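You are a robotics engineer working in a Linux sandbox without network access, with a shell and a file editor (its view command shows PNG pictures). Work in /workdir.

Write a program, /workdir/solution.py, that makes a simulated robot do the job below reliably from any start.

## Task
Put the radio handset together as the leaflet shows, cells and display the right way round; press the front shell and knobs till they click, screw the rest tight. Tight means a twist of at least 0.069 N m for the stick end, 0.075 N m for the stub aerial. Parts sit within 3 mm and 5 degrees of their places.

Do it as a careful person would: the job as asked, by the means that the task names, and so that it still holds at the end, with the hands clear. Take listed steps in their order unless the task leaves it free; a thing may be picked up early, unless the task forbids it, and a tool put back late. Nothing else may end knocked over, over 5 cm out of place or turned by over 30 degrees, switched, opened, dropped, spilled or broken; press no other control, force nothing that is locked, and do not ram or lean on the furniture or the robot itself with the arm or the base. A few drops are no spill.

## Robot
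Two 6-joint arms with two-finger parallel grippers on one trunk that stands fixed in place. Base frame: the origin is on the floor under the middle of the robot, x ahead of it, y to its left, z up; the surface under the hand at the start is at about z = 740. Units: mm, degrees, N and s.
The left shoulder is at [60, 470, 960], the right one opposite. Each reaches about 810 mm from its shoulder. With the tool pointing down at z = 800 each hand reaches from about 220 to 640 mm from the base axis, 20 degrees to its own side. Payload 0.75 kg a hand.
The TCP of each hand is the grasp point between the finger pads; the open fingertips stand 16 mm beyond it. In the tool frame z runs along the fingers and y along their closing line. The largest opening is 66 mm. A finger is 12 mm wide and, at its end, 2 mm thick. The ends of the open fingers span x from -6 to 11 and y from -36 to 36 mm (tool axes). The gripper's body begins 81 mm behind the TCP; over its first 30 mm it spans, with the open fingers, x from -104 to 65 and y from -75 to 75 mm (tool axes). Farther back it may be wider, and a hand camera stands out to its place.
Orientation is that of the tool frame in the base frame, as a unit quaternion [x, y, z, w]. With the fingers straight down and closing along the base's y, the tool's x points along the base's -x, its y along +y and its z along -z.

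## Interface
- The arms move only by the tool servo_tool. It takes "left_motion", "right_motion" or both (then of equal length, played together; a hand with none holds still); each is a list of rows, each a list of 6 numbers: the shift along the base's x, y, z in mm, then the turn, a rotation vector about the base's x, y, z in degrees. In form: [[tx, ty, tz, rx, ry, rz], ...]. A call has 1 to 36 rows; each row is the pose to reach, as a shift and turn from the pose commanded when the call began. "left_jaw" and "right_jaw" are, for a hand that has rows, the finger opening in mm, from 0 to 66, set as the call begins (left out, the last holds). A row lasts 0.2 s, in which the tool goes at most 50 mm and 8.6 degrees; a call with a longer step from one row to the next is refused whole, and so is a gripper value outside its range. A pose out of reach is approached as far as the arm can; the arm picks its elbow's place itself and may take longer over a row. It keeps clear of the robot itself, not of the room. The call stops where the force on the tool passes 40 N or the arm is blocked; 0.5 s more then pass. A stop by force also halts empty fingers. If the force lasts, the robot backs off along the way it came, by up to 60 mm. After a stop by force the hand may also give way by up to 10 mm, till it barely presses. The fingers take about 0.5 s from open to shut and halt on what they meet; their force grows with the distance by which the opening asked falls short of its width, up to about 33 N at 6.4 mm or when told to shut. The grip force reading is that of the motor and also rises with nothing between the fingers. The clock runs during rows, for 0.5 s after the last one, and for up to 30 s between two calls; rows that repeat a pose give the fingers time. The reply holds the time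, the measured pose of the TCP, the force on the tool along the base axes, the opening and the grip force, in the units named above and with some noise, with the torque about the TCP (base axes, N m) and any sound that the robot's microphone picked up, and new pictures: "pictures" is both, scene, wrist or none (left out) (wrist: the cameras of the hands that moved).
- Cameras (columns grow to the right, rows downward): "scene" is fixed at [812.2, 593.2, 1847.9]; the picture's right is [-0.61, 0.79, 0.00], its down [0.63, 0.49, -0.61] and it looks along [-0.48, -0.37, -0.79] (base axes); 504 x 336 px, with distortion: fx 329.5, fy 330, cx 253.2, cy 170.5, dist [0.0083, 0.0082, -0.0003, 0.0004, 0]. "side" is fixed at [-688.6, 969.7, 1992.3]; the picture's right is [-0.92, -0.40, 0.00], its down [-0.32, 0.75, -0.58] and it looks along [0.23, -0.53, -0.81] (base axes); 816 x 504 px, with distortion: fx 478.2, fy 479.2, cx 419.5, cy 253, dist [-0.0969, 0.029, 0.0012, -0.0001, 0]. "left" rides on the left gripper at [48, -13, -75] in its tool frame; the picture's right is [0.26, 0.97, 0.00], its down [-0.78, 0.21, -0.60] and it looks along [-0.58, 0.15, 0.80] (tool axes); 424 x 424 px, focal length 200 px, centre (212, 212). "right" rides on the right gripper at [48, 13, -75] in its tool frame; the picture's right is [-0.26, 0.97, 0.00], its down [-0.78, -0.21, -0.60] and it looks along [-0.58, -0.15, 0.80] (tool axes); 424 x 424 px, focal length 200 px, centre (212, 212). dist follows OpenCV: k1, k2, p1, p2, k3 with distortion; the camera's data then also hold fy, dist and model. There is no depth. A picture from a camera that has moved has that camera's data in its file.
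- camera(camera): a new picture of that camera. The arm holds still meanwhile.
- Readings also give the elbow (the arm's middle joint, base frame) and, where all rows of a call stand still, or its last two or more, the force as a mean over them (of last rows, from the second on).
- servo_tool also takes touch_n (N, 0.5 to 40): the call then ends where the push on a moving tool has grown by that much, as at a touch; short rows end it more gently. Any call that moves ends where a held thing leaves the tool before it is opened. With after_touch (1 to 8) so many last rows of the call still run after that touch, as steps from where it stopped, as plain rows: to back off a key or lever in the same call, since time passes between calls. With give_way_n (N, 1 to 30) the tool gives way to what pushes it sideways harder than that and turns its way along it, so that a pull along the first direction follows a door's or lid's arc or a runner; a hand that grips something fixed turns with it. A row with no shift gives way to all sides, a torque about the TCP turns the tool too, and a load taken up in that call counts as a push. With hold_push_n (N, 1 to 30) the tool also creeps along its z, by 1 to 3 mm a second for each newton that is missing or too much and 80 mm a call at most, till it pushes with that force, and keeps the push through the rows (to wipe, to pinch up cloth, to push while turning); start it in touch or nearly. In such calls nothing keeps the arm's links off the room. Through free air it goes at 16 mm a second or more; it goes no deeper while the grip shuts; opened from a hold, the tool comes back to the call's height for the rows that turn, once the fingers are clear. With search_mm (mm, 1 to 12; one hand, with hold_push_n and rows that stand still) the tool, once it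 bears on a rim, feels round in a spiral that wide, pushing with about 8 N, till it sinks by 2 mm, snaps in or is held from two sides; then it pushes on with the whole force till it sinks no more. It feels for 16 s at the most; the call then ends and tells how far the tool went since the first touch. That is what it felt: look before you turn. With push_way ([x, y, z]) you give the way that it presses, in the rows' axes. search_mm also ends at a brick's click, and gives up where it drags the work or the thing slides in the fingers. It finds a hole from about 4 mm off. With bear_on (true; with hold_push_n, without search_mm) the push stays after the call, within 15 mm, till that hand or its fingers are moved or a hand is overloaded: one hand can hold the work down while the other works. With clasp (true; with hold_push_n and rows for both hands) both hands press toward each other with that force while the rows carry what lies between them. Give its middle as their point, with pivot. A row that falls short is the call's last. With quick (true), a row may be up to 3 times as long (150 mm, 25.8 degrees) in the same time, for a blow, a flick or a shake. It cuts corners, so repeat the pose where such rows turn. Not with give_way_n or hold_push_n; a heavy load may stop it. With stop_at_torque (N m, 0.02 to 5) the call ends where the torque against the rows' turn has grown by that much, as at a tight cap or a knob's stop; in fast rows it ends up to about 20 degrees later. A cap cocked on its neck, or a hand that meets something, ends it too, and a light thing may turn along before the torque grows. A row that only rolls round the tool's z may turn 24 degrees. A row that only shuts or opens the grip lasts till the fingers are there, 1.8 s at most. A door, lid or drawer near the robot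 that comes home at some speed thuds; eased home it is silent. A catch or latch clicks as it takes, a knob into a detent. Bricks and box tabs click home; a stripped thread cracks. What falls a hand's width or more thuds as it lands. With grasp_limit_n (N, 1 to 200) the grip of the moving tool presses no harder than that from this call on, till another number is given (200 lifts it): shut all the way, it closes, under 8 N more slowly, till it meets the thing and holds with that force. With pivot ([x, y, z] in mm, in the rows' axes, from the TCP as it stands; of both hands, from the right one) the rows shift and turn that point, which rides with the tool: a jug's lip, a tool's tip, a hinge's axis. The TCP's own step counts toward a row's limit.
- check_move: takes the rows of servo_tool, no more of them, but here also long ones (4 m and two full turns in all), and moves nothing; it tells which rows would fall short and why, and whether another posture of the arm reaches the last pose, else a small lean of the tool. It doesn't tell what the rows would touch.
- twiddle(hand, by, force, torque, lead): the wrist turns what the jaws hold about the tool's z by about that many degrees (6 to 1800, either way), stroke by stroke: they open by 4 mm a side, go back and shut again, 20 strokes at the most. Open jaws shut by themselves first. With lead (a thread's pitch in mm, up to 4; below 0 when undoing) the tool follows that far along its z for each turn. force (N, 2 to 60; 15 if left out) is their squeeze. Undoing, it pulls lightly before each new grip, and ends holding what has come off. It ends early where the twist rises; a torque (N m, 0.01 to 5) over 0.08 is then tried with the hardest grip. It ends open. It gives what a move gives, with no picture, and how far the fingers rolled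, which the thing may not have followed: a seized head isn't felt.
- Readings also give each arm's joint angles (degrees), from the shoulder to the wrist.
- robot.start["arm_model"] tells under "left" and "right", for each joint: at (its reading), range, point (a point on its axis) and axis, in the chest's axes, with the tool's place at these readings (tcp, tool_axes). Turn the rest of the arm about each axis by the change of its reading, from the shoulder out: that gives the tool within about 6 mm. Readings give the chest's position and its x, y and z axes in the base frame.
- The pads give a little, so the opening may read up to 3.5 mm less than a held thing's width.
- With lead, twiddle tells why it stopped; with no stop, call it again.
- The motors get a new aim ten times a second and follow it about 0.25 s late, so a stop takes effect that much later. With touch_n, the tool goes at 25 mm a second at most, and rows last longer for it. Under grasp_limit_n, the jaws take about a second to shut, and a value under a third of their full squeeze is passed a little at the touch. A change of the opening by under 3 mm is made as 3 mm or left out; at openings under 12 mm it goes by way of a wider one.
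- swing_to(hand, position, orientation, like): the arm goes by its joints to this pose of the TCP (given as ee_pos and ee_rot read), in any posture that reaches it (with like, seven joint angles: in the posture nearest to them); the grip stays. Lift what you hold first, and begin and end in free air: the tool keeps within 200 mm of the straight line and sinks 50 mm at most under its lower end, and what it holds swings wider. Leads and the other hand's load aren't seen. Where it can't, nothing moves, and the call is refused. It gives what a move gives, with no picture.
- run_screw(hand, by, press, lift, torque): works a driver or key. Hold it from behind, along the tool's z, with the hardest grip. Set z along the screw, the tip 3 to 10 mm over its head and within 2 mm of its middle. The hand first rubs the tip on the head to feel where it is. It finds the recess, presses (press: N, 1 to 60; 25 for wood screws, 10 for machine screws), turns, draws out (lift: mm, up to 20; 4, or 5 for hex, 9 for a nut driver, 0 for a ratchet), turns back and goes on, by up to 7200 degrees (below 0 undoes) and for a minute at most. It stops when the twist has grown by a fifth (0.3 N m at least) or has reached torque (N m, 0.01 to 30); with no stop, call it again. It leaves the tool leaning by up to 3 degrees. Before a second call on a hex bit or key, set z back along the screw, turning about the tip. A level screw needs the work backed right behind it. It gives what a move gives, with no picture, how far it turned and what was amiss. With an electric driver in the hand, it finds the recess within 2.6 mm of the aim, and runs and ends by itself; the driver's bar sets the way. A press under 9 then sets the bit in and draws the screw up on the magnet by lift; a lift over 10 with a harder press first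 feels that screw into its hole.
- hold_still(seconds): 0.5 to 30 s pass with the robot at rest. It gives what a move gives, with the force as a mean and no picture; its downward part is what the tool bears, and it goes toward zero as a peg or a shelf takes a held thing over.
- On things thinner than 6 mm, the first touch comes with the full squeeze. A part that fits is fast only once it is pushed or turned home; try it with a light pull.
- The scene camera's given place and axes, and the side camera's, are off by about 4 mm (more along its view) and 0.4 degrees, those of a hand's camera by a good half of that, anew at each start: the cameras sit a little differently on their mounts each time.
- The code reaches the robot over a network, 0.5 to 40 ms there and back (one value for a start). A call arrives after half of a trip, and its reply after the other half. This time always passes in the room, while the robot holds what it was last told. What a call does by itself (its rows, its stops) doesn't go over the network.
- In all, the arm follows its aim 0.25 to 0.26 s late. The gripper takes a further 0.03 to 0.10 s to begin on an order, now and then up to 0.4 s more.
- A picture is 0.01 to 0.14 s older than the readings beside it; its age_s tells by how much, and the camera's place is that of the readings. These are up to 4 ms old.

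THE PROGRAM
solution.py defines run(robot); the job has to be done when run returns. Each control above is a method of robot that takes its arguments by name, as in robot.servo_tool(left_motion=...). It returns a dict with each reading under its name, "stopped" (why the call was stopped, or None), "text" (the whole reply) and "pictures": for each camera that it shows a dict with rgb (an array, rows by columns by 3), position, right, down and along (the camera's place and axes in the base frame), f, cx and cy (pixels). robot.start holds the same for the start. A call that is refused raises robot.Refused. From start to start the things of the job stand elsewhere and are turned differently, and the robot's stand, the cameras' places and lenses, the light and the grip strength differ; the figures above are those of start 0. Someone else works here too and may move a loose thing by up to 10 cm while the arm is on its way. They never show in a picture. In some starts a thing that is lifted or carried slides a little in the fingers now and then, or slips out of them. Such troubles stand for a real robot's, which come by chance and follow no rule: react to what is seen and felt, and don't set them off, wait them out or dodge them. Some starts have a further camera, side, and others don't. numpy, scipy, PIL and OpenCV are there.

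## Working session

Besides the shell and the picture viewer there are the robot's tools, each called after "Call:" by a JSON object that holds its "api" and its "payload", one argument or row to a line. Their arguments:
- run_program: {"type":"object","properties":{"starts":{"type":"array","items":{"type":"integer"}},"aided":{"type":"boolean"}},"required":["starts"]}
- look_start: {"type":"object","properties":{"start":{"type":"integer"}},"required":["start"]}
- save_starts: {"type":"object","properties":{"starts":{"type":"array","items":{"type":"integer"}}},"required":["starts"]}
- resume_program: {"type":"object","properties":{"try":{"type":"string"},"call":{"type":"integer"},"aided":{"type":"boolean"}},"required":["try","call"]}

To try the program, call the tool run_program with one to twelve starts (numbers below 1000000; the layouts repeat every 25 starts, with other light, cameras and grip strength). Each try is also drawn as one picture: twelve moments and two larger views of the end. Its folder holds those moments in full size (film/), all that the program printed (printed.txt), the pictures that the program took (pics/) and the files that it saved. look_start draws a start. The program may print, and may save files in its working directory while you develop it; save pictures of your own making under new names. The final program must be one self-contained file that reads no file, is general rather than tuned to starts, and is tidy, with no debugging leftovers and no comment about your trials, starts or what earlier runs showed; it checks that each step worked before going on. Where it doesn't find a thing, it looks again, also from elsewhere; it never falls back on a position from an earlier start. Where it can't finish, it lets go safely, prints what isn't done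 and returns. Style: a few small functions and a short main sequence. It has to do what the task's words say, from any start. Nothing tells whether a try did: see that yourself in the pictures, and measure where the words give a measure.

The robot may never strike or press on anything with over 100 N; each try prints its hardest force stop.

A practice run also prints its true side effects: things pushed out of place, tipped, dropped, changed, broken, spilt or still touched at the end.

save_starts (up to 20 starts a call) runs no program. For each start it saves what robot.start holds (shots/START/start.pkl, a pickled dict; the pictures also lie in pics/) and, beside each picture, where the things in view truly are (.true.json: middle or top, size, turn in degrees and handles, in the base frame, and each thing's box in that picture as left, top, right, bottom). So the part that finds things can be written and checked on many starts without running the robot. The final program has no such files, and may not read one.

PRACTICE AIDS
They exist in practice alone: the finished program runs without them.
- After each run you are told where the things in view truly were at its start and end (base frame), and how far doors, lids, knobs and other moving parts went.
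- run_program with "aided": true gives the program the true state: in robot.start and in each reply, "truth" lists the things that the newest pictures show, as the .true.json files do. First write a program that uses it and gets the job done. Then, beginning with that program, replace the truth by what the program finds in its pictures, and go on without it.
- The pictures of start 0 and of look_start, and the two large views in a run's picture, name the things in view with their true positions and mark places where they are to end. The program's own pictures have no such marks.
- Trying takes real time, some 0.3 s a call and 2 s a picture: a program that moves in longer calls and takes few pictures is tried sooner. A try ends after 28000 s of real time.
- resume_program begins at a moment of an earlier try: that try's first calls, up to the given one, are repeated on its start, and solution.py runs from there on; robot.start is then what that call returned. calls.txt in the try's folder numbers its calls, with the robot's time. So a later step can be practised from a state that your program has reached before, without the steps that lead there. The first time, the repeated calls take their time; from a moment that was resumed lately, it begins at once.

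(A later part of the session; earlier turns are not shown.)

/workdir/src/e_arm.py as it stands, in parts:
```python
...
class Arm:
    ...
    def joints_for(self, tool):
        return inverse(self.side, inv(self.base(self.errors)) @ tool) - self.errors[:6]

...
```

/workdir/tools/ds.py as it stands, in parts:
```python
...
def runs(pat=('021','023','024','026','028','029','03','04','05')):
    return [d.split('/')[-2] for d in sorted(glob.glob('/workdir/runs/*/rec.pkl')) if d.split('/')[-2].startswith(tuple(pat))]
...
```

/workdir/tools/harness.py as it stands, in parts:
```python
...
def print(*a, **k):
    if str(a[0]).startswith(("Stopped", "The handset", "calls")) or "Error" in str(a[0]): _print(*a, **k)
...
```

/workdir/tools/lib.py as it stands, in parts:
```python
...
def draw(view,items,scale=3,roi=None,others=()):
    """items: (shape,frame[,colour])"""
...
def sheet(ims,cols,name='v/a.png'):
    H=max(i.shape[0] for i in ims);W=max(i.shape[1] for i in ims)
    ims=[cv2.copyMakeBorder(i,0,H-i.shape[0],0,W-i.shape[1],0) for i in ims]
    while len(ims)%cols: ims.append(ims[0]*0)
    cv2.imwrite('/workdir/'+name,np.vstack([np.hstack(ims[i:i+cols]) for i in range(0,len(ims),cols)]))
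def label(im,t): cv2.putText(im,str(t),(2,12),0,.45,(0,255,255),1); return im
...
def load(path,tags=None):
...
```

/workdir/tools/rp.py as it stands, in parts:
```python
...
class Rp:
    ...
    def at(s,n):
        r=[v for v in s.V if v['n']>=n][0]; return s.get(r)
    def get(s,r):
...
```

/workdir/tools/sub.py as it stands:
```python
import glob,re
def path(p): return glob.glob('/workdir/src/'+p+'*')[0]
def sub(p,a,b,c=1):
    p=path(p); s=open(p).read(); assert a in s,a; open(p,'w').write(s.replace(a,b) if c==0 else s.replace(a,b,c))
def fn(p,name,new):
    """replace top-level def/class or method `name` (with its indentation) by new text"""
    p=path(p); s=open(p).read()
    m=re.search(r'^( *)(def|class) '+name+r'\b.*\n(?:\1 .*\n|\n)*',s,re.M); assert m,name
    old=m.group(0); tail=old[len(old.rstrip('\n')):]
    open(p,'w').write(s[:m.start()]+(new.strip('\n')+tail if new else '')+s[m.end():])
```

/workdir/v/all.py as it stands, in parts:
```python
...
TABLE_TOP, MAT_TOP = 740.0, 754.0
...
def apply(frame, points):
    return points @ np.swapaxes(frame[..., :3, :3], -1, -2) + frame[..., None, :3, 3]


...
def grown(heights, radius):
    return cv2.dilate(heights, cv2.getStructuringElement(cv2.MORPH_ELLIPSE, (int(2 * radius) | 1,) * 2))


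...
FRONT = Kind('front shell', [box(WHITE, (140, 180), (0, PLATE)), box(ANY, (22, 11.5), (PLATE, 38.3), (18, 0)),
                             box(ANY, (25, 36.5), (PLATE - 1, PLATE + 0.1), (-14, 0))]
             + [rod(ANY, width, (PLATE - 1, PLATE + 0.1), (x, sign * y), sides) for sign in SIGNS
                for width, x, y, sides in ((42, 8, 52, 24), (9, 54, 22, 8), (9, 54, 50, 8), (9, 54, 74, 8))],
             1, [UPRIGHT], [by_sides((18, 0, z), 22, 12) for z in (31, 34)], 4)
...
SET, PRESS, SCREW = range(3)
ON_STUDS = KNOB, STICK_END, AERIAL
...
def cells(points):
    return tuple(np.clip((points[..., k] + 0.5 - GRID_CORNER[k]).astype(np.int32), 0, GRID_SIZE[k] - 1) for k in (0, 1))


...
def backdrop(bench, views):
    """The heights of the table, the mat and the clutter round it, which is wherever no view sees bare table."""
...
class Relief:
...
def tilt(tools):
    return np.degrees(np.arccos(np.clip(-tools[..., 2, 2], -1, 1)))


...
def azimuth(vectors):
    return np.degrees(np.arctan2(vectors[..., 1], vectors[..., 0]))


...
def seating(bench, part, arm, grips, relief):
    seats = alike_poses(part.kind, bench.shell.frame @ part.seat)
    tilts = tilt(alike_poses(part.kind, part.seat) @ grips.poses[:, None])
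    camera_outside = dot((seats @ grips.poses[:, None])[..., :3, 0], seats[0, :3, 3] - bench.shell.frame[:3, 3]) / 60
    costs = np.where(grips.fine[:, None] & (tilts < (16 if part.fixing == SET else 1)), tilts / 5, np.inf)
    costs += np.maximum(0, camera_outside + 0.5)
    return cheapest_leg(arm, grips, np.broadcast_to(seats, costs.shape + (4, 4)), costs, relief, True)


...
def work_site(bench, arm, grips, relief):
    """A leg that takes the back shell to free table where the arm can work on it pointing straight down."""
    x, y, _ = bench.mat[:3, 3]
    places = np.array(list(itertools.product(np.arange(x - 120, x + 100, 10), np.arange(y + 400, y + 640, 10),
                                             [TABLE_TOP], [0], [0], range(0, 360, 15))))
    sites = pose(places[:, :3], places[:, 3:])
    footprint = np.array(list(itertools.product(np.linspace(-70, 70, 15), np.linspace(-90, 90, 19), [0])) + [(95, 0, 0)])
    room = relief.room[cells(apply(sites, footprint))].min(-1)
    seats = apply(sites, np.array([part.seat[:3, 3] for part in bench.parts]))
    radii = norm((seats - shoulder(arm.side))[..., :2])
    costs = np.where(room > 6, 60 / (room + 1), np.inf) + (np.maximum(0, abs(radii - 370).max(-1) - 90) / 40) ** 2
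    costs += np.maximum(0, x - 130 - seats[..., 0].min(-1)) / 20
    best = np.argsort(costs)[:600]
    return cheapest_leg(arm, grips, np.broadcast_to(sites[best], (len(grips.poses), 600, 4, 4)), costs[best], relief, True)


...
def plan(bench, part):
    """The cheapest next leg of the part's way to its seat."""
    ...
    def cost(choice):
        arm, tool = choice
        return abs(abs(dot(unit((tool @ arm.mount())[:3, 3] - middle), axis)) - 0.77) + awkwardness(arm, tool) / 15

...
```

```bash
cd /workdir && grep -v "    move" runs/035_start412/log.txt | cut -c1-200 | sed -n 1,110p
```

```text
[48] stock [458.8  29.2 754. ] []
[48] == part 11 red gimbal real 140s cpu 24s
[48]  plan left cost 24.3 final False w 7.0 open 17.0 tilt 35/35 from [599.   15.4 754.9] tilt 0 to [408.8 449.2 740. ] tilt 0
[50]   track [600.1  15.4 754. ] tilt 0 moved [ 1.2  0.  -0.9  0.4  0.4  0.1] q 0.98 truth err [ 0.2 -0.7 -0.3] tilt 0 yaw 156.0
[61] == part 0 back shell real 187s cpu 25s
[61]  plan left cost 7.4 final True w 3.0 open 13.0 tilt 5/5 from [458.8  29.2 754. ] tilt 0 to [518.8 549.2 740. ] tilt 0
[63]   track [459.   29.2 753.8] tilt 0 moved [ 0.2 -0.  -0.2  0.2 -0.4 -0.1] q 0.91 
[79]   handset moved [-6.  -3.9  0.5  0.8  0.5 -0.2]
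[79] == part 1 radio module real 242s cpu 29s
[79]  plan right cost 21.1 final False w 32.0 open 42.0 tilt 5/5 from [ 320.3 -222.4  755.9] tilt 7 to [368.8  29.2 754. ] tilt 0
[81]   track [ 319.3 -224.4  754. ] tilt 0 moved [-1.  -2.  -1.9 -6.4  2.4  2.1] q 0.91 truth err [-1.7 -1.4  0.6] tilt 0 yaw -62.0
[92] == part 1 radio module real 266s cpu 30s
[92]  plan left cost 0.9 final True w 32.0 open 42.0 tilt 0/1 from [368.   27.9 754. ] tilt 0 to [496.2 546.4 744.7] tilt 1
[95]   track [368.3  28.6 754.1] tilt 0 moved [ 0.4  0.7  0.1 -0.3 -0.2 -0.3] q 1.01 truth err [-0.7 -0.4  0.7] tilt 0 yaw -150.0
[104]   in hand moved [ 0.2  0.1  0.  -0.3 -0.7  0.1]
[104]   handset moved [ 0.7  1.4  0.5 -0.2 -0.3 -0.1]
[108]     FEEL [ 3.4  0.6 -0.4 -0.2  0.3 -1.9] [-7.3, -1.7, 6.1] 
[108]   sinks False [ 4.   1.1  4.7 -0.2  0.1 -1.4]
[112]   in hand moved [ 0.  -0.1 -0.3  0.1 -2.   0. ]
[112]   handset moved [ 7.   0.5  0.3 -0.1 -0.4 -1. ]
[116]     FEEL [ 2.4 -0.1 -0.  -0.1  0.3 -0.2] [1.6, 2.6, 8.8] 
[116]   sinks False [ 3.2  0.2  4.7  0.1  0.2 -0.2]
[120]   in hand moved [-0.1 -0.1 -0.4 -0.1 -2.3 -0.1]
[120]   handset moved [ 4.  -1.1  0.3 -0.  -0.3 -0.3]
[128]   sinks True [ 0.2 -0.   4.3  0.  -0.3  0. ]
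[133]   handset moved [ 1.3 -0.2  0.5  0.4 -0.2 -0. ]
[133]   shows seated 1 truth err [-0.9 -0.7 -2.6] tilt 3 yaw -92.0
[133] == part 2 cell real 372s cpu 32s
[133]  plan left cost 1.5 final True w 18.0 open 28.0 tilt 0/1 from [344.1 346.1 763.4] tilt 90 to [574.  466.1 754.2] tilt 89
[135]   track [344.1 346.2 763.1] tilt 90 moved [-0.   0.1 -0.3  0.2 -0.4  0. ] q 0.82 truth err [-1.6 -1.   0.1] tilt 0 yaw -156.0
[143]   in hand moved [ 0.7 -0.  -0.9  0.  -0.1  0. ]
[143]   handset moved [-0.7  0.3  0.8  0.4  0.2  0.1]
[147]   sinks True [-0.   0.4  2.  -0.1 -0.3  0.3]
[152]   handset moved [ 0.1 -0.2  1.1  1.1  0.4 -0.3]
[152]   shows seated 1 truth err [-1.9 -0.8 -0.1] tilt 3 yaw 89.0
[152] == part 3 cell real 405s cpu 34s
[152]  plan left cost 4.7 final True w 18.0 open 28.0 tilt 10/13 from [297.9 219.7 763.7] tilt 90 to [576.1 559.6 757.6] tilt 87
[154]   track [298.1 219.1 763.1] tilt 90 moved [ 0.2 -0.7 -0.6  0.  -0.   0.4] q 0.93 truth err [-0.1 -0.9  0.1] tilt 0 yaw 28.0
[162]   in hand moved [ 0.2  0.2 -1.1  0.1 -2.2  0.1]
[162]   handset moved [-0.1  0.2  0.5  0.3  0.   0.2]
[168]   sinks True [-1.4  0.4  1.5 -0.   0.   0.1]
[173]   handset moved [-1.  -0.3  0.2  0.1 -0.   0.3]
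[173]   shows seated 1 truth err [-1.4 -0.8 -0. ] tilt 3 yaw 89.0
[173] == part 4 display real 442s cpu 36s
[173]  plan left cost 4.0 final True w 40.0 open 50.0 tilt 15/15 from [334.1 -93.6 754.4] tilt 0 to [543.6 546.4 748.6] tilt 3
[175]   track [335.1 -93.5 754.1] tilt 0 moved [ 0.9  0.1 -0.4 -0.3 -0.3  0. ] q 0.73 truth err [-1.  -0.4  0.6] tilt 0 yaw 17.0
[187]   in hand moved [-0.3 -0.1  0.3  0.2 -0.7 -0.1]
[187]   handset moved [ 0.2  0.3  0.3  0.2 -0.   0. ]
[190]   sinks True [ 0.3 -0.1  0.7 -0.2 -0.1  0. ]
[195]   handset moved [ 0.2 -0.1 -0.2  0.1  0.2  0.3]
[195]   shows seated 1 truth err [-2.  -1.   0.2] tilt 3 yaw 89.0
[195] == part 5 red toggle real 478s cpu 38s
[195]  plan right cost 20.4 final False w 14.0 open 24.0 tilt 5/5 from [ 509.8 -102.1  754.2] tilt 0 to [368.8  29.2 754. ] tilt 0
[197]   track [ 509.7 -101.4  754. ] tilt 0 moved [-0.1  0.6 -0.1  0.3  0.1  4.2] q 0.77 truth err [-1.4 -0.5 -0.3] tilt 0 yaw 141.0
[208] == part 5 red toggle real 505s cpu 39s
[208]  plan left cost 2.4 final True w 14.0 open 24.0 tilt 0/3 from [367.8  28.7 754. ] tilt 0 to [474.7 474.  744.8] tilt 3
[211]   track [368.2  29.  754. ] tilt 0 moved [ 0.4  0.3  0.  -0.1 -0.1  2.1] q 0.84 truth err [-0.8 -1.  -0.3] tilt 0 yaw 91.0
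[219]   in hand moved [ 0.6 -0.1  0.   0.2  0.3 -0.2]
[219]   handset moved [-0.   0.3 -0.   0.1 -0.2  0. ]
[224]    STOP stopped in row 2 (left hand): it sank and bears again, or is held from two sides; the commanded pose is now the measured one
[224]     FEEL [-1.4 -1.4 -8.6  0.2  0.6 -0.4] [-1.2, 0.8, 3.8] : it sank and bears again, or is held from two sides; the commanded pose is now the measured
[224]   sinks True [ 0.3 -0.8  1.2  0.3  0.2 -0.3]
[230]   handset moved [ 0.6 -0.2 -0.2 -0.2  0.1  0. ]
[230]   shows seated 1 truth err [-1.7 -0.2  0.1] tilt 3 yaw 178.0
[230] == part 6 yellow toggle real 548s cpu 41s
[230]  plan right cost 20.5 final False w 14.0 open 24.0 tilt 5/5 from [ 633.  -293.1  739.9] tilt 0 to [368.8  29.2 754. ] tilt 0
[233]   track [ 632.9 -292.5  740. ] tilt 0 moved [-0.1  0.5  0.1  0.   0.3  3.4] q 0.75 truth err [-1.1 -0.5 -0.3] tilt 0 yaw -25.0
[244] == part 6 yellow toggle real 574s cpu 42s
[244]  plan left cost 20.0 final False w 14.0 open 24.0 tilt 0/0 from [367.7  29.5 754. ] tilt 0 to [468.8 169.2 754. ] tilt 0
[247]   track [367.8  30.4 754. ] tilt 0 moved [ 0.1  0.8  0.   0.3 -0.1  1.2] q 0.85 truth err [-1.2 -0.7 -0.3] tilt 0 yaw 30.0
[258] == part 6 yellow toggle real 600s cpu 43s
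[258]  plan left cost 20.0 final False w 14.0 open 24.0 tilt 0/0 from [469.9 168.8 754. ] tilt 0 to [428.8 189.2 754. ] tilt 0
[260]   track [470.1 168.1 754. ] tilt 0 moved [ 0.2 -0.7  0.  -0.1 -0.1  1.7] q 0.85 truth err [-0.9 -0.9 -0.3] tilt 0 yaw -150.0
[271] == part 6 yellow toggle real 621s cpu 44s
[271]  plan left cost 20.0 final False w 14.0 open 24.0 tilt 0/0 from [429.7 188.6 754. ] tilt 0 to [508.8 189.2 754. ] tilt 0
[273]   track [429.6 188.4 754. ] tilt 0 moved [-0.1 -0.2  0.  -0.2  0.   2.1] q 0.84 truth err [-1.4 -1.5 -0.3] tilt 0 yaw 150.0
[284] == part 6 yellow toggle real 639s cpu 44s
[284]  plan left cost 20.0 final False w 14.0 open 24.0 tilt 0/0 from [508.3 189.8 754. ] tilt 0 to [428.8 229.2 754. ] tilt 0
[286]   track [508.4 190.4 754. ] tilt 0 moved [ 0.2  0.6  0.   0.1 -0.2 -0.7] q 0.84 truth err [-1.7 -0.7 -0.3] tilt 0 yaw 149.0
[297] == part 6 yellow toggle real 661s cpu 45s
[297]  plan left cost 20.0 final False w 14.0 open 24.0 tilt 0/0 from [429.4 228.5 754. ] tilt 0 to [428.8 169.2 754. ] tilt 0
[299]   track [429.6 228.5 754. ] tilt 0 moved [ 0.2  0.   0.  -0.2 -0.   1.9] q 0.84 truth err [-0.4 -1.4 -0.3] tilt 0 yaw 180.0
[310] == part 6 yellow toggle real 685s cpu 46s
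[310]  plan left cost 20.0 final False w 14.0 open 24.0 tilt 0/0 from [428.7 168.9 754. ] tilt 0 to [508.8 189.2 754. ] tilt 0
[312]   track [427.5 168.3 754. ] tilt 0 moved [-1.2 -0.5  0.   0.2  0.2  2.6] q 0.86 truth err [-1.4 -0.7 -0.3] tilt 0 yaw -89.0
[323] == part 6 yellow toggle real 707s cpu 47s
[323]  plan left cost 20.0 final False w 14.0 open 24.0 tilt 0/0 from [509.6 189.3 754. ] tilt 0 to [428.8 229.2 754. ] tilt 0
[325]   track [509.5 189.1 754. ] tilt 0 moved [-0.  -0.2  0.   0.1 -0.2  1.8] q 0.86 truth err [-1.6 -0.9 -0.3] tilt 0 yaw -119.0
[336] == part 6 yellow toggle real 727s cpu 48s
[336]  plan left cost 20.0 final False w 14.0 open 24.0 tilt 0/0 from [429.4 229.4 754. ] tilt 0 to [348.8 129.2 754. ] tilt 0
[338]   track [429.9 228.6 754. ] tilt 0 moved [ 0.5 -0.8  0.   0.  -0.2 -0.6] q 0.85 truth err [-1.2 -0.4 -0.3] tilt 0 yaw 120.0
[349] == part 6 yellow toggle real 748s cpu 49s
[349]  plan left cost 20.0 final False w 14.0 open 24.0 tilt 0/0 from [349.6 129.3 754. ] tilt 0 to [428.8 169.2 754. ] tilt 0
[351]   track [349.1 129.3 754. ] tilt 0 moved [-0.5  0.1  0.  -0.1  0.1  0.3] q 0.86 truth err [-0.8 -0.7 -0.3] tilt 0 yaw 60.0
[362] == part 6 yellow toggle real 770s cpu 50s
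[362]  plan left cost 20.0 final False w 14.0 open 24.0 tilt 0/0 from [428.9 169.3 754. ] tilt 0 to [428.8 209.2 754. ] tilt 0
[364]   track [429.3 169.  754. ] tilt 0 moved [ 0.4 -0.2  0.  -0.1 -0.1  1.3] q 0.84 truth err [-0.8 -0.9 -0.3] tilt 0 yaw 30.0
[375] == part 6 yellow toggle real 793s cpu 51s
[375]  plan left cost 20.0 final False w 14.0 open 24.0 tilt 0/0 from [429.  209.7 754. ] tilt 0 to [348.8 129.2 754. ] tilt 0
[377]   track [429.2 209.6 754. ] tilt 0 moved [ 0.1 -0.1  0.   0.1 -0.2 -0.6] q 0.84 truth err [-0.9 -0.4 -0.3] tilt 0 yaw -61.0
[388] == part 6 yellow toggle real 814s cpu 52s
[388]  plan left cost 20.0 final False w 14.0 open 24.0 tilt 0/0 from [349.4 129.6 754. ] tilt 0 to [448.8 209.2 754. ] tilt 0
[390]   track [349.2 129.5 754. ] tilt 0 moved [-0.2 -0.   0.  -0.2 -0.   1.9] q 0.85 truth err [-0.8 -0.4 -0.3] tilt 0 yaw -120.0
[401] == part 6 yellow toggle real 839s cpu 52s
[401]  plan left cost 20.0 final False w 14.0 open 24.0 tilt 0/0 from [449. 209. 754.] tilt 0 to [488.8 169.2 754. ] tilt 0
[403]   track [449.5 208.8 754. ] tilt 0 moved [ 0.5 -0.2  0.  -0.1 -0.1  2.3] q 0.82 truth err [-0.6 -1.2 -0.3] tilt 0 yaw -1.0
[414] == part 6 yellow toggle real 857s cpu 53s
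[414]  plan left cost 20.0 final False w 14.0 open 24.0 tilt 0/0 from [488. 170. 754.] tilt 0 to [448.8 209.2 754. ] tilt 0
[416]   track [488.  170.3 754. ] tilt 0 moved [-0.   0.4  0.   0.1 -0.2  3. ] q 0.87 truth err [-1.1 -0.7 -0.3] tilt 0 yaw 1.0
[427] == part 6 yellow toggle real 876s cpu 54s
```

```bash
cd /workdir && cat tools/ds.py tools/lib.py | head -120; ls runs/035_start412 runs/035_start412/film
```

```text
from rp import *
KEY={'front shell':'front','potentiometer':'potent','stick end':'stick end','back shell':'back','radio module':'radio'}
def cen(kind,f):
    c=kind.shape.corners; return apply(f,((c.max(0)+c.min(0))/2)[None])[...,0,:]
def truth_of(kind,f,T):
    ts=[t for t in T or [] if KEY.get(kind.name,kind.name.split()[-1]) in t['name'] and 'centre' in t]
    return min(ts,key=lambda t:norm(cen(kind,f)-t['centre'])) if ts else None
def tiltof(f): return np.degrees(np.arccos(np.clip(f[2,2],-1,1)))
def runs(pat=('021','023','024','026','028','029','03','04','05')):
    return [d.split('/')[-2] for d in sorted(glob.glob('/workdir/runs/*/rec.pkl')) if d.split('/')[-2].startswith(tuple(pat))]
def cases(tag,pat=None):
    for run in (runs(pat) if pat else runs()):
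        R=Rp(run)
        for r in R.V:
            if r['tag'].split('/')[-1]==tag and r['part']>=0 and r['truth']:
                b,p,v=R.get(r); v.run=run[:3]+'_'+run[9:]; v.id=f'{v.run}:{v.n}'; yield b,p,v
def case(i):
    run,n=i.split(':'); b,p,v=Rp(run.replace('_','_start')).at(int(n)); v.id=i; return b,p,v
def pmap(f,items):
    import multiprocessing as mp
    global _F,_I; _F,_I=f,items
    with mp.Pool(2) as P: return P.map(_call,range(len(items)),4)
def _call(i): return _F(_I[i])
def ids(tag,pat=None): return [(run,k) for run in (runs(pat) if pat else runs()) for k,r in enumerate(RP(run).V) if r['tag'].split('/')[-1]==tag and r['part']>=0 and r['truth']]
_R={}
def RP(run):
    if run not in _R:
        _R[run]=Rp(run); _R[run].calls=None
        for r in _R[run].V: r['png']=r['png'] if r['tag'].split('/')[-1]!='survey' or r['part']<0 else None
    return _R[run]
def get(i):
    run,k=i; b,p,v=RP(run).get(RP(run).V[k]); v.run=run[:3]+'_'+run[9:]; v.id=f'{v.run}:{v.n}'; return b,p,v
def gauge(b):
    m=b.mat[:3,3]; return np.array([m[0]-(np.round((m[0]-10)/50)*50+10),m[1]-(np.round((m[1]-30)/50)*50+30),0])
import os; os.environ['OPENBLAS_NUM_THREADS']='1'
import glob,pickle,sys,time
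exec(compile(''.join(open(f).read() for f in sorted(glob.glob('/workdir/src/*.py'))),'/workdir/v/all.py','exec'))
open('/workdir/v/all.py','w').write(''.join(open(f).read() for f in sorted(glob.glob('/workdir/src/*.py'))))
np.set_printoptions(linewidth=220,suppress=True,precision=2)
def draw(view,items,scale=3,roi=None,others=()):
    """items: (shape,frame[,colour])"""
    im=view.rgb[...,::-1]; x0,y0,x1,y1=roi if roi is not None else (0,0,424,424)
    M=np.array([[scale,0,(-x0+.5)*scale-.5],[0,scale,(-y0+.5)*scale-.5]])
    im=cv2.warpAffine(np.ascontiguousarray(im),M,(int((x1-x0)*scale),int((y1-y0)*scale)),flags=cv2.INTER_CUBIC)
    for it in items:
        which,index,border,origin,lever,tangent,middle=outline(view,it[0],it[1][None],others) if it[0] is not FINGER else fo(view,it[1])
        for u in view.pixels(origin+lever)[0]@M[:,:2].T+M[:,2]:
            if abs(u).max()<1e4: cv2.circle(im,tuple((u*16).astype(int)),10,it[2] if len(it)>2 else (255,255,0),-1,cv2.LINE_AA,4)
    return im
def fo(view,f):
    p=apply(f,FINGER.points); return 0,0,0,p,p*0,0,0
def roi_of(view,p,r):
    u,d=view.pixels(np.array(p,float)); return (u[0]-r,u[1]-r,u[0]+r,u[1]+r)
def sheet(ims,cols,name='v/a.png'):
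    H=max(i.shape[0] for i in ims);W=max(i.shape[1] for i in ims)
    ims=[cv2.copyMakeBorder(i,0,H-i.shape[0],0,W-i.shape[1],0) for i in ims]
    while len(ims)%cols: ims.append(ims[0]*0)
    cv2.imwrite('/workdir/'+name,np.vstack([np.hstack(ims[i:i+cols]) for i in range(0,len(ims),cols)]))
def label(im,t): cv2.putText(im,str(t),(2,12),0,.45,(0,255,255),1); return im
class Stub:
    def __init__(s,start): s.start=start
def load(path,tags=None):
    L=pickle.load(open('/workdir/runs/'+path+'/log.pkl','rb')); T=None
    if isinstance(L,tuple): L,T=L
    first=[r for r in L if 'left_ee_pos' in r][0]
    arms=[Arm(Stub(first),h) for h in('right','left')]; V=[]
    for i,r in enumerate(L):
        if r.get('pictures') and 'hand' in r and 'left_ee_pos' in r and r['hand'] in r['pictures']:
            a=arms[r['hand']=='left']; a.read(r); v=View(a,r['pictures'][r['hand']]['rgb']); v.tag=r.get('tag',''); v.i=i; v.truth=r.get('truth'); V.append(v)
    if T is None:
        T=[]
        for r in L:
            for t in r.get('truth') or []:
                if 'centre' in t and not any(u['name']==t['name'] and norm(np.subtract(u['centre'],t['centre']))<5 for u in T): T.append(t)
    return arms,V,T
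def setup(arms,V):
    S=[v for v in V if v.tag=='survey']
    for a in arms: balance_white(a,S)
    for v in S: v.develop()
    mat=find_mat(S); mat=pose((np.round((mat[0,3]-10)/50)*50+10,np.round((mat[1,3]-30)/50)*50+30,754))
    for a in arms:
        calibrate(a,[v for v in S if v.arm is a],mat,(70,50,35,24,16,10,6,4,3,2,2,2))
        if len(V)>len(S): calibrate(a,[v for v in V if v.arm is a and v.tag in('survey','back') and not v.develop()],mat,(3,2,2,2))
    for v in V: v.develop()
    return mat
def section(B,frame,axis,span,us,zs,s=12,shape=None,gain=1,gamma=.8):
    """edges running along axis (0:x,1:y) over span; picture of (other axis, z)"""
    U=np.arange(*us,2/s); Zs=np.arange(zs[1],zs[0],-2/s); acc=0;ws=0
    G=np.dstack(np.meshgrid(U,Zs))
    for v in B:
        t=cv2.GaussianBlur(tones(v.rgb),(0,0),.4); gx=cv2.Sobel(t,-1,1,0)/8; gy=cv2.Sobel(t,-1,0,1)/8; a=0;m=0;ls=np.linspace(*span,7)
        for l in ls:
            P=np.zeros(G.shape[:2]+(3,)); P[...,axis]=l; P[...,1-axis]=G[...,0]; P[...,2]=G[...,1]
            Pw=apply(frame,P.reshape(-1,3)).reshape(P.shape); u,d=v.pixels(Pw); n=unit(v.pixels(Pw+frame[:3,axis])[0]-u)[...,::-1]*(1,-1); u=u.astype(np.float32)
            a=a+(cv2.remap(gx,u,None,1)*n[...,:1]+cv2.remap(gy,u,None,1)*n[...,1:])/7
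            m=m+cv2.resize(v.shows(Pw[::10,::10],margin=2).astype(np.float32),P.shape[1::-1])/7
        w=(m>.99)*np.minimum(1,100/d)**3; acc=acc+np.tanh(norm(a)*6)*w; ws=ws+w
    e=acc/(ws+.3); im=(np.clip(e/np.percentile(e,99.8)*gain,0,1)**1.6*255).astype(np.uint8); im=cv2.applyColorMap(cv2.resize(im,None,fx=2,fy=2),cv2.COLORMAP_INFERNO)
    for u in range(int(np.ceil(us[0]/5)*5),int(us[1]),5): x=int((u-us[0])*s); cv2.line(im,(x,0),(x,6),(255,255,0)); cv2.putText(im,str(u),(x-8,18),0,.38,(255,255,0),1)
    for z in range(int(np.ceil(zs[0]/5)*5),int(zs[1]),5): y=int((zs[1]-z)*s); cv2.putText(im,str(z),(0,y+4),0,.38,(255,255,0),1); im[y,::6]=(255,255,0)
    return im
def cal23():
    arms,V,T=load('012_start23'); mat,E=pickle.load(open('/workdir/v/cal23.pkl','rb'))
    for a,e in zip(arms,E): a.errors=e; balance_white(a,[v for v in V if v.tag=='survey'])
    for v in V: v.develop()
    return arms,V,T,mat

def calibrated(name):
    arms,V,T=load(name); f='/workdir/runs/'+name+'/cal.pkl'
    if os.path.exists(f):
        mat,E=pickle.load(open(f,'rb'))
        for a,(e,w) in zip(arms,E): a.errors,a.white_balance=e,w
        for v in V: v.develop()
    else: mat=setup(arms,V); pickle.dump((mat,[(a.errors,a.white_balance) for a in arms]),open(f,'wb'))
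    return arms,V,T,mat
ALL=[f'011_start{s}' for s in range(100,112)]
def more23(arms):
    L=pickle.load(open('/workdir/runs/008_start23/log.pkl','rb')); L=L[0] if isinstance(L,tuple) else L; V=[]
    for r in L:
        for h,p in (r.get('pictures') or {}).items():
runs/035_start412:
calls.txt
ck
film
film.png
log.txt
pics
printed.txt
rec.pkl
solution.py

runs/035_start412/film:
00_0s.png
01_26s.png
02_98s.png
03_124s.png
04_162s.png
05_219s.png
06_321s.png
07_408s.png
08_507s.png
09_628s.png
10_868s.png
11_970s.png
```

View /workdir/runs/035_start412/film.png

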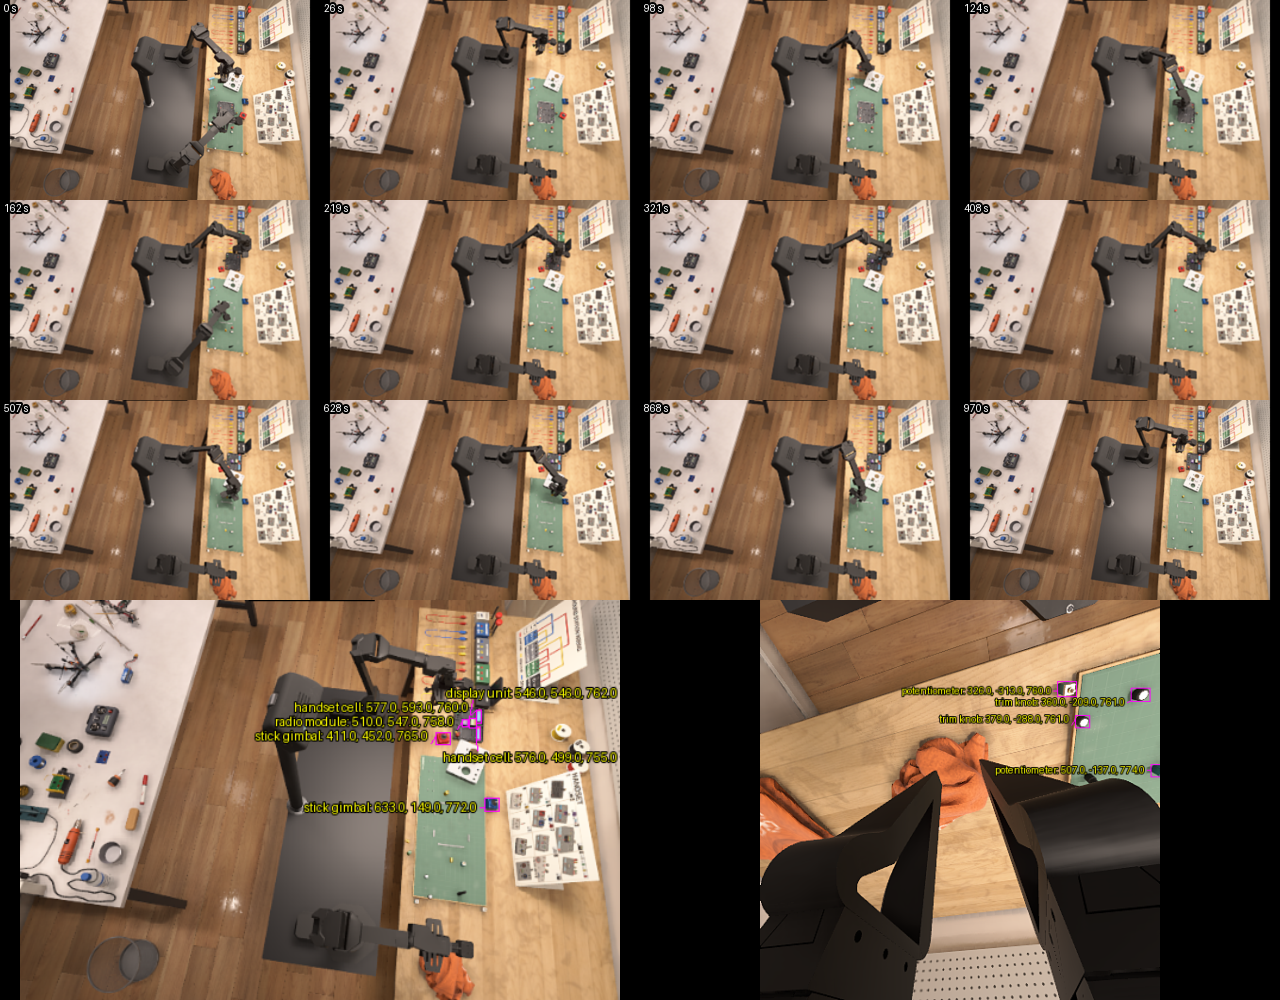

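```bash
cd /workdir/tools && cat rp.py && python - <<'E'
from ds import *
R=Rp('035_start412')
ims=[]
for r in R.V:
    if r['n'] in (79,133,195) or (r['tag']=='survey' and r['n'] in (44,46)):
        b,p,v=R.get(r); ims.append(label(draw(v,[],1.5),r['n']))
print([ (r['n'],r['tag']) for r in R.V][18:26])
bd=np.load('/workdir/runs/035_start412/ck/backdrop.npz')['arr_0']
im=cv2.applyColorMap(np.clip((bd-740)*4,0,255).astype(np.uint8),cv2.COLORMAP_TURBO)[100:700,960:1596]
b,p,v=R.at(79)
c=apply(b.shell.frame,np.array([(70,90,0),(70,-90,0),(-70,-90,0),(-70,90,0.)]))
cv2.polylines(im,[np.c_[c[:,1]+760-960,c[:,0]-200].astype(np.int32)],True,(255,255,255))
ims.append(im[::-1,::-1].copy())
sheet(ims,3)
E
```

```text
from lib import *
class Rp:
    def __init__(s,run):
        s.dir=[d for d in sorted(glob.glob(f'/workdir/runs/{run}*'))][0] if '_' not in run else '/workdir/runs/'+run
        s.V,s.calls=pickle.load(open(s.dir+'/rec.pkl','rb'))
    def at(s,n):
        r=[v for v in s.V if v['n']>=n][0]; return s.get(r)
    def get(s,r):
        b=Bench.__new__(Bench); b.arms=b.right,b.left=[Arm.__new__(Arm) for _ in 'ab']; b.shell,b.parts=Part(BACK,UPRIGHT,0),leaflet(); st=r['state']
        for a,d in zip(b.arms,st['arms']): vars(a).update(d)
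        for p,d in zip([b.shell]+b.parts,st['parts']): vars(p).update(d)
        b.mat=st['mat']; b.doubted=[]
        for p in b.parts: p.leg=p.leg and Leg(*p.leg)._replace(arm=b.left)
        if not hasattr(s,'bd'): f=s.dir+'/ck/backdrop.npz'; s.bd=np.load(f)['arr_0'] if os.path.exists(f) else None
        b.backdrop=s.bd
        if s.bd is not None and b.mat is not None:
            if not hasattr(s,'cl'): mark_clutter(b); s.cl=b.clutter
            b.clutter=s.cl
        v=View(b.arms[r['arm']=='left'],cv2.imdecode(r['png'],1),r.get('shade',.8)); v.n=r['n']; v.tag=r['tag']; v.held=r['held']; v.truth=r['truth']
        return b,([b.shell]+b.parts)[r['part']],v
    def all(s,tag=''):
        for r in s.V:
            if tag in r['tag'] and r['part']>=0: yield s.get(r)
def crop(v,p,items,r=60,scale=3): return label(draw(v,items,scale,roi_of(v,p,r)),v.n)
[(41, 'survey'), (43, 'survey'), (45, 'survey'), (47, 'survey'), (50, 'move_on/approach'), (63, 'move_on/approach'), (79, 'move_on/put_down/seek_handset/look_around'), (81, 'move_on/approach')]
```

View /workdir/v/a.png

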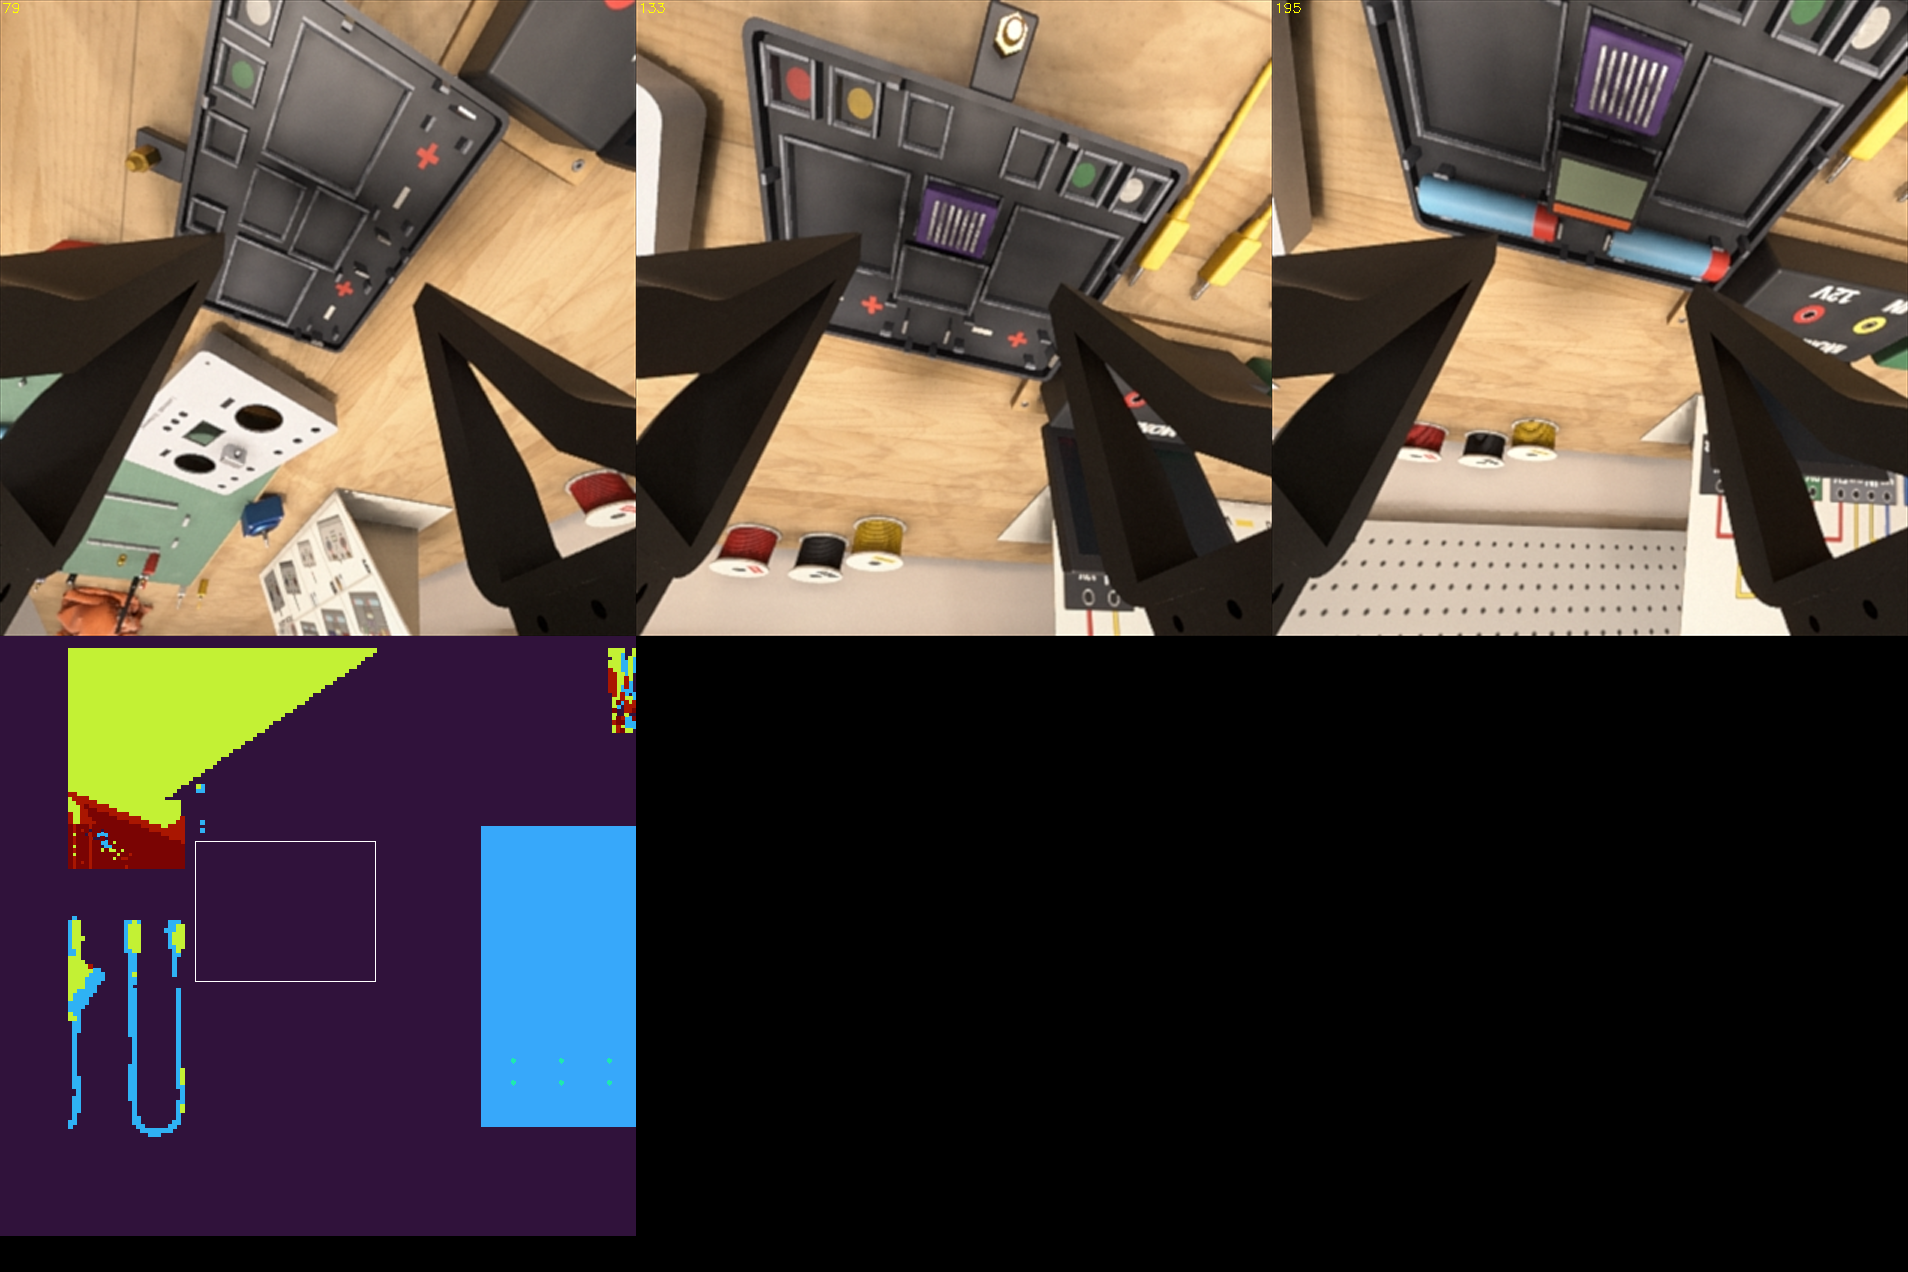

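```bash
cd /workdir/tools && python - <<'E'
from sub import *
sub('h',"(tilts < (16 if part.fixing == SET else 1))","(tilts < (1 if part.kind in ON_STUDS else 31 if part.kind is FRONT else 16))")
sub('h','''    room = relief.room[cells(apply(sites, footprint))].min(-1)
''','''    under = cells(apply(sites, footprint))
    room, near_tall = relief.room[under].min(-1), (grown(bench.backdrop, 32)[under] > TABLE_TOP + 50).any(-1)
''')
sub('h','''    costs += np.maximum(0, x - 130 - seats[..., 0].min(-1)) / 20
''','''    costs += np.maximum(0, x - 130 - seats[..., 0].min(-1)) / 20 + 15 * near_tall
''')
sub('h','''    """A leg that takes the back shell to free table where the arm can work on it pointing straight down."""''',
'''    """A leg that takes the back shell to free table where the arm can work on it pointing straight down.

    It keeps away from tall things, which may stand on a wider foot.
    """''')
E
python - <<'E'
from ds import *
for run in ('035_start415','035_start416','035_start419','035_start424','035_start412'):
    R=Rp(run); 
    rs=[r for r in R.V if r['part']==13]
    if rs:
        b,p,v=R.get(rs[0]); p.mishaps=0
        L=plan(b,p); t=p.frame@L.grip
        print(run,p.frame[:3,3],azimuth(p.frame[:3,0]),L.cost,L.final,L.width,tilt(t),b.left.joints_for(t),b.left.joints_for(L.target@L.grip))
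for run in runs(('034','035')):
    R=Rp(run); r=[r for r in R.V if r['part']>=0][0]; b,p,v=R.get(r); p=b.shell
    L=plan(b,p); print(run,L.cost.round(1),L.target[:2,3]-b.mat[:2,3],azimuth(L.target[:3,0]).round(),tilt(p.frame@L.grip).round())
E
```

```text
035_start415 [560.06 149.96 754.12] -0.07402516607782653 2.031703003554145 True 12.0 5.21967384017698 [  33.67   61.22   39.82   -4.76   74.85 -148.98] [  8.62  27.23 106.15  -7.58  49.42 -59.81]
035_start416 [553.68  55.6  753.67] -88.10519533777133 8.64601350827398 True 22.0 25.075478357950235 [  48.69   64.01   37.78  -23.62   63.52 -124.14] [ 8.23 42.95 80.17  6.97 80.68 19.06]
035_start419 [607.4  101.8  753.76] -0.013520890703129692 13.408516111541912 True 12.0 25.226284915688638 [  38.23   68.05   29.59  -17.77   63.7  -136.85] [  16.17   23.19  118.82  -25.72   15.9  -141.69]
035_start424 [610.78 301.65 753.61] 0.18642854515875815 1.9124950010672923 True 22.0 4.256463250782025 [ 16.27  61.37  39.6    0.12  79.12 103.46] [ -6.38  31.86  97.22  -9.96  51.82 -95.01]
034_start301 4.1 [-90. 500.] 0.0 0.0
034_start302 3.5 [-50. 530.] -90.0 5.0
034_start304 2.7 [-60. 510.] -90.0 5.0
034_start305 2.4 [-60. 490.] -75.0 5.0
034_start306 6.6 [-30. 480.] 120.0 25.0
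034_start307 1.7 [-30. 490.] -90.0 5.0
034_start308 3.4 [-50. 490.] -90.0 10.0
034_start309 8.6 [-60. 500.] 105.0 25.0
034_start310 4.2 [-40. 500.] 105.0 10.0
034_start311 4.0 [-40. 500.] 105.0 10.0
034_start319 13.7 [-50. 480.] 105.0 45.0
034_start320 5.3 [-40. 490.] 180.0 5.0
035_start402 3.7 [ 40. 480.] 135.0 5.0
035_start412 2.4 [-60. 500.] -75.0 5.0
035_start414 2.1 [-50. 510.] -90.0 5.0
035_start415 4.1 [-40. 490.] 105.0 10.0
035_start416 6.6 [-40. 490.] 105.0 25.0
035_start417 2.3 [-50. 510.] -90.0 5.0
035_start418 2.2 [-80. 490.] 0.0 5.0
035_start419 13.5 [-50. 480.] 105.0 45.0
035_start421 3.0 [-60. 520.] -90.0 5.0
035_start422 2.3 [-20. 510.] -90.0 5.0
035_start423 2.1 [-30. 500.] -90.0 5.0
035_start424 3.6 [-50. 470.] 180.0 5.0
```

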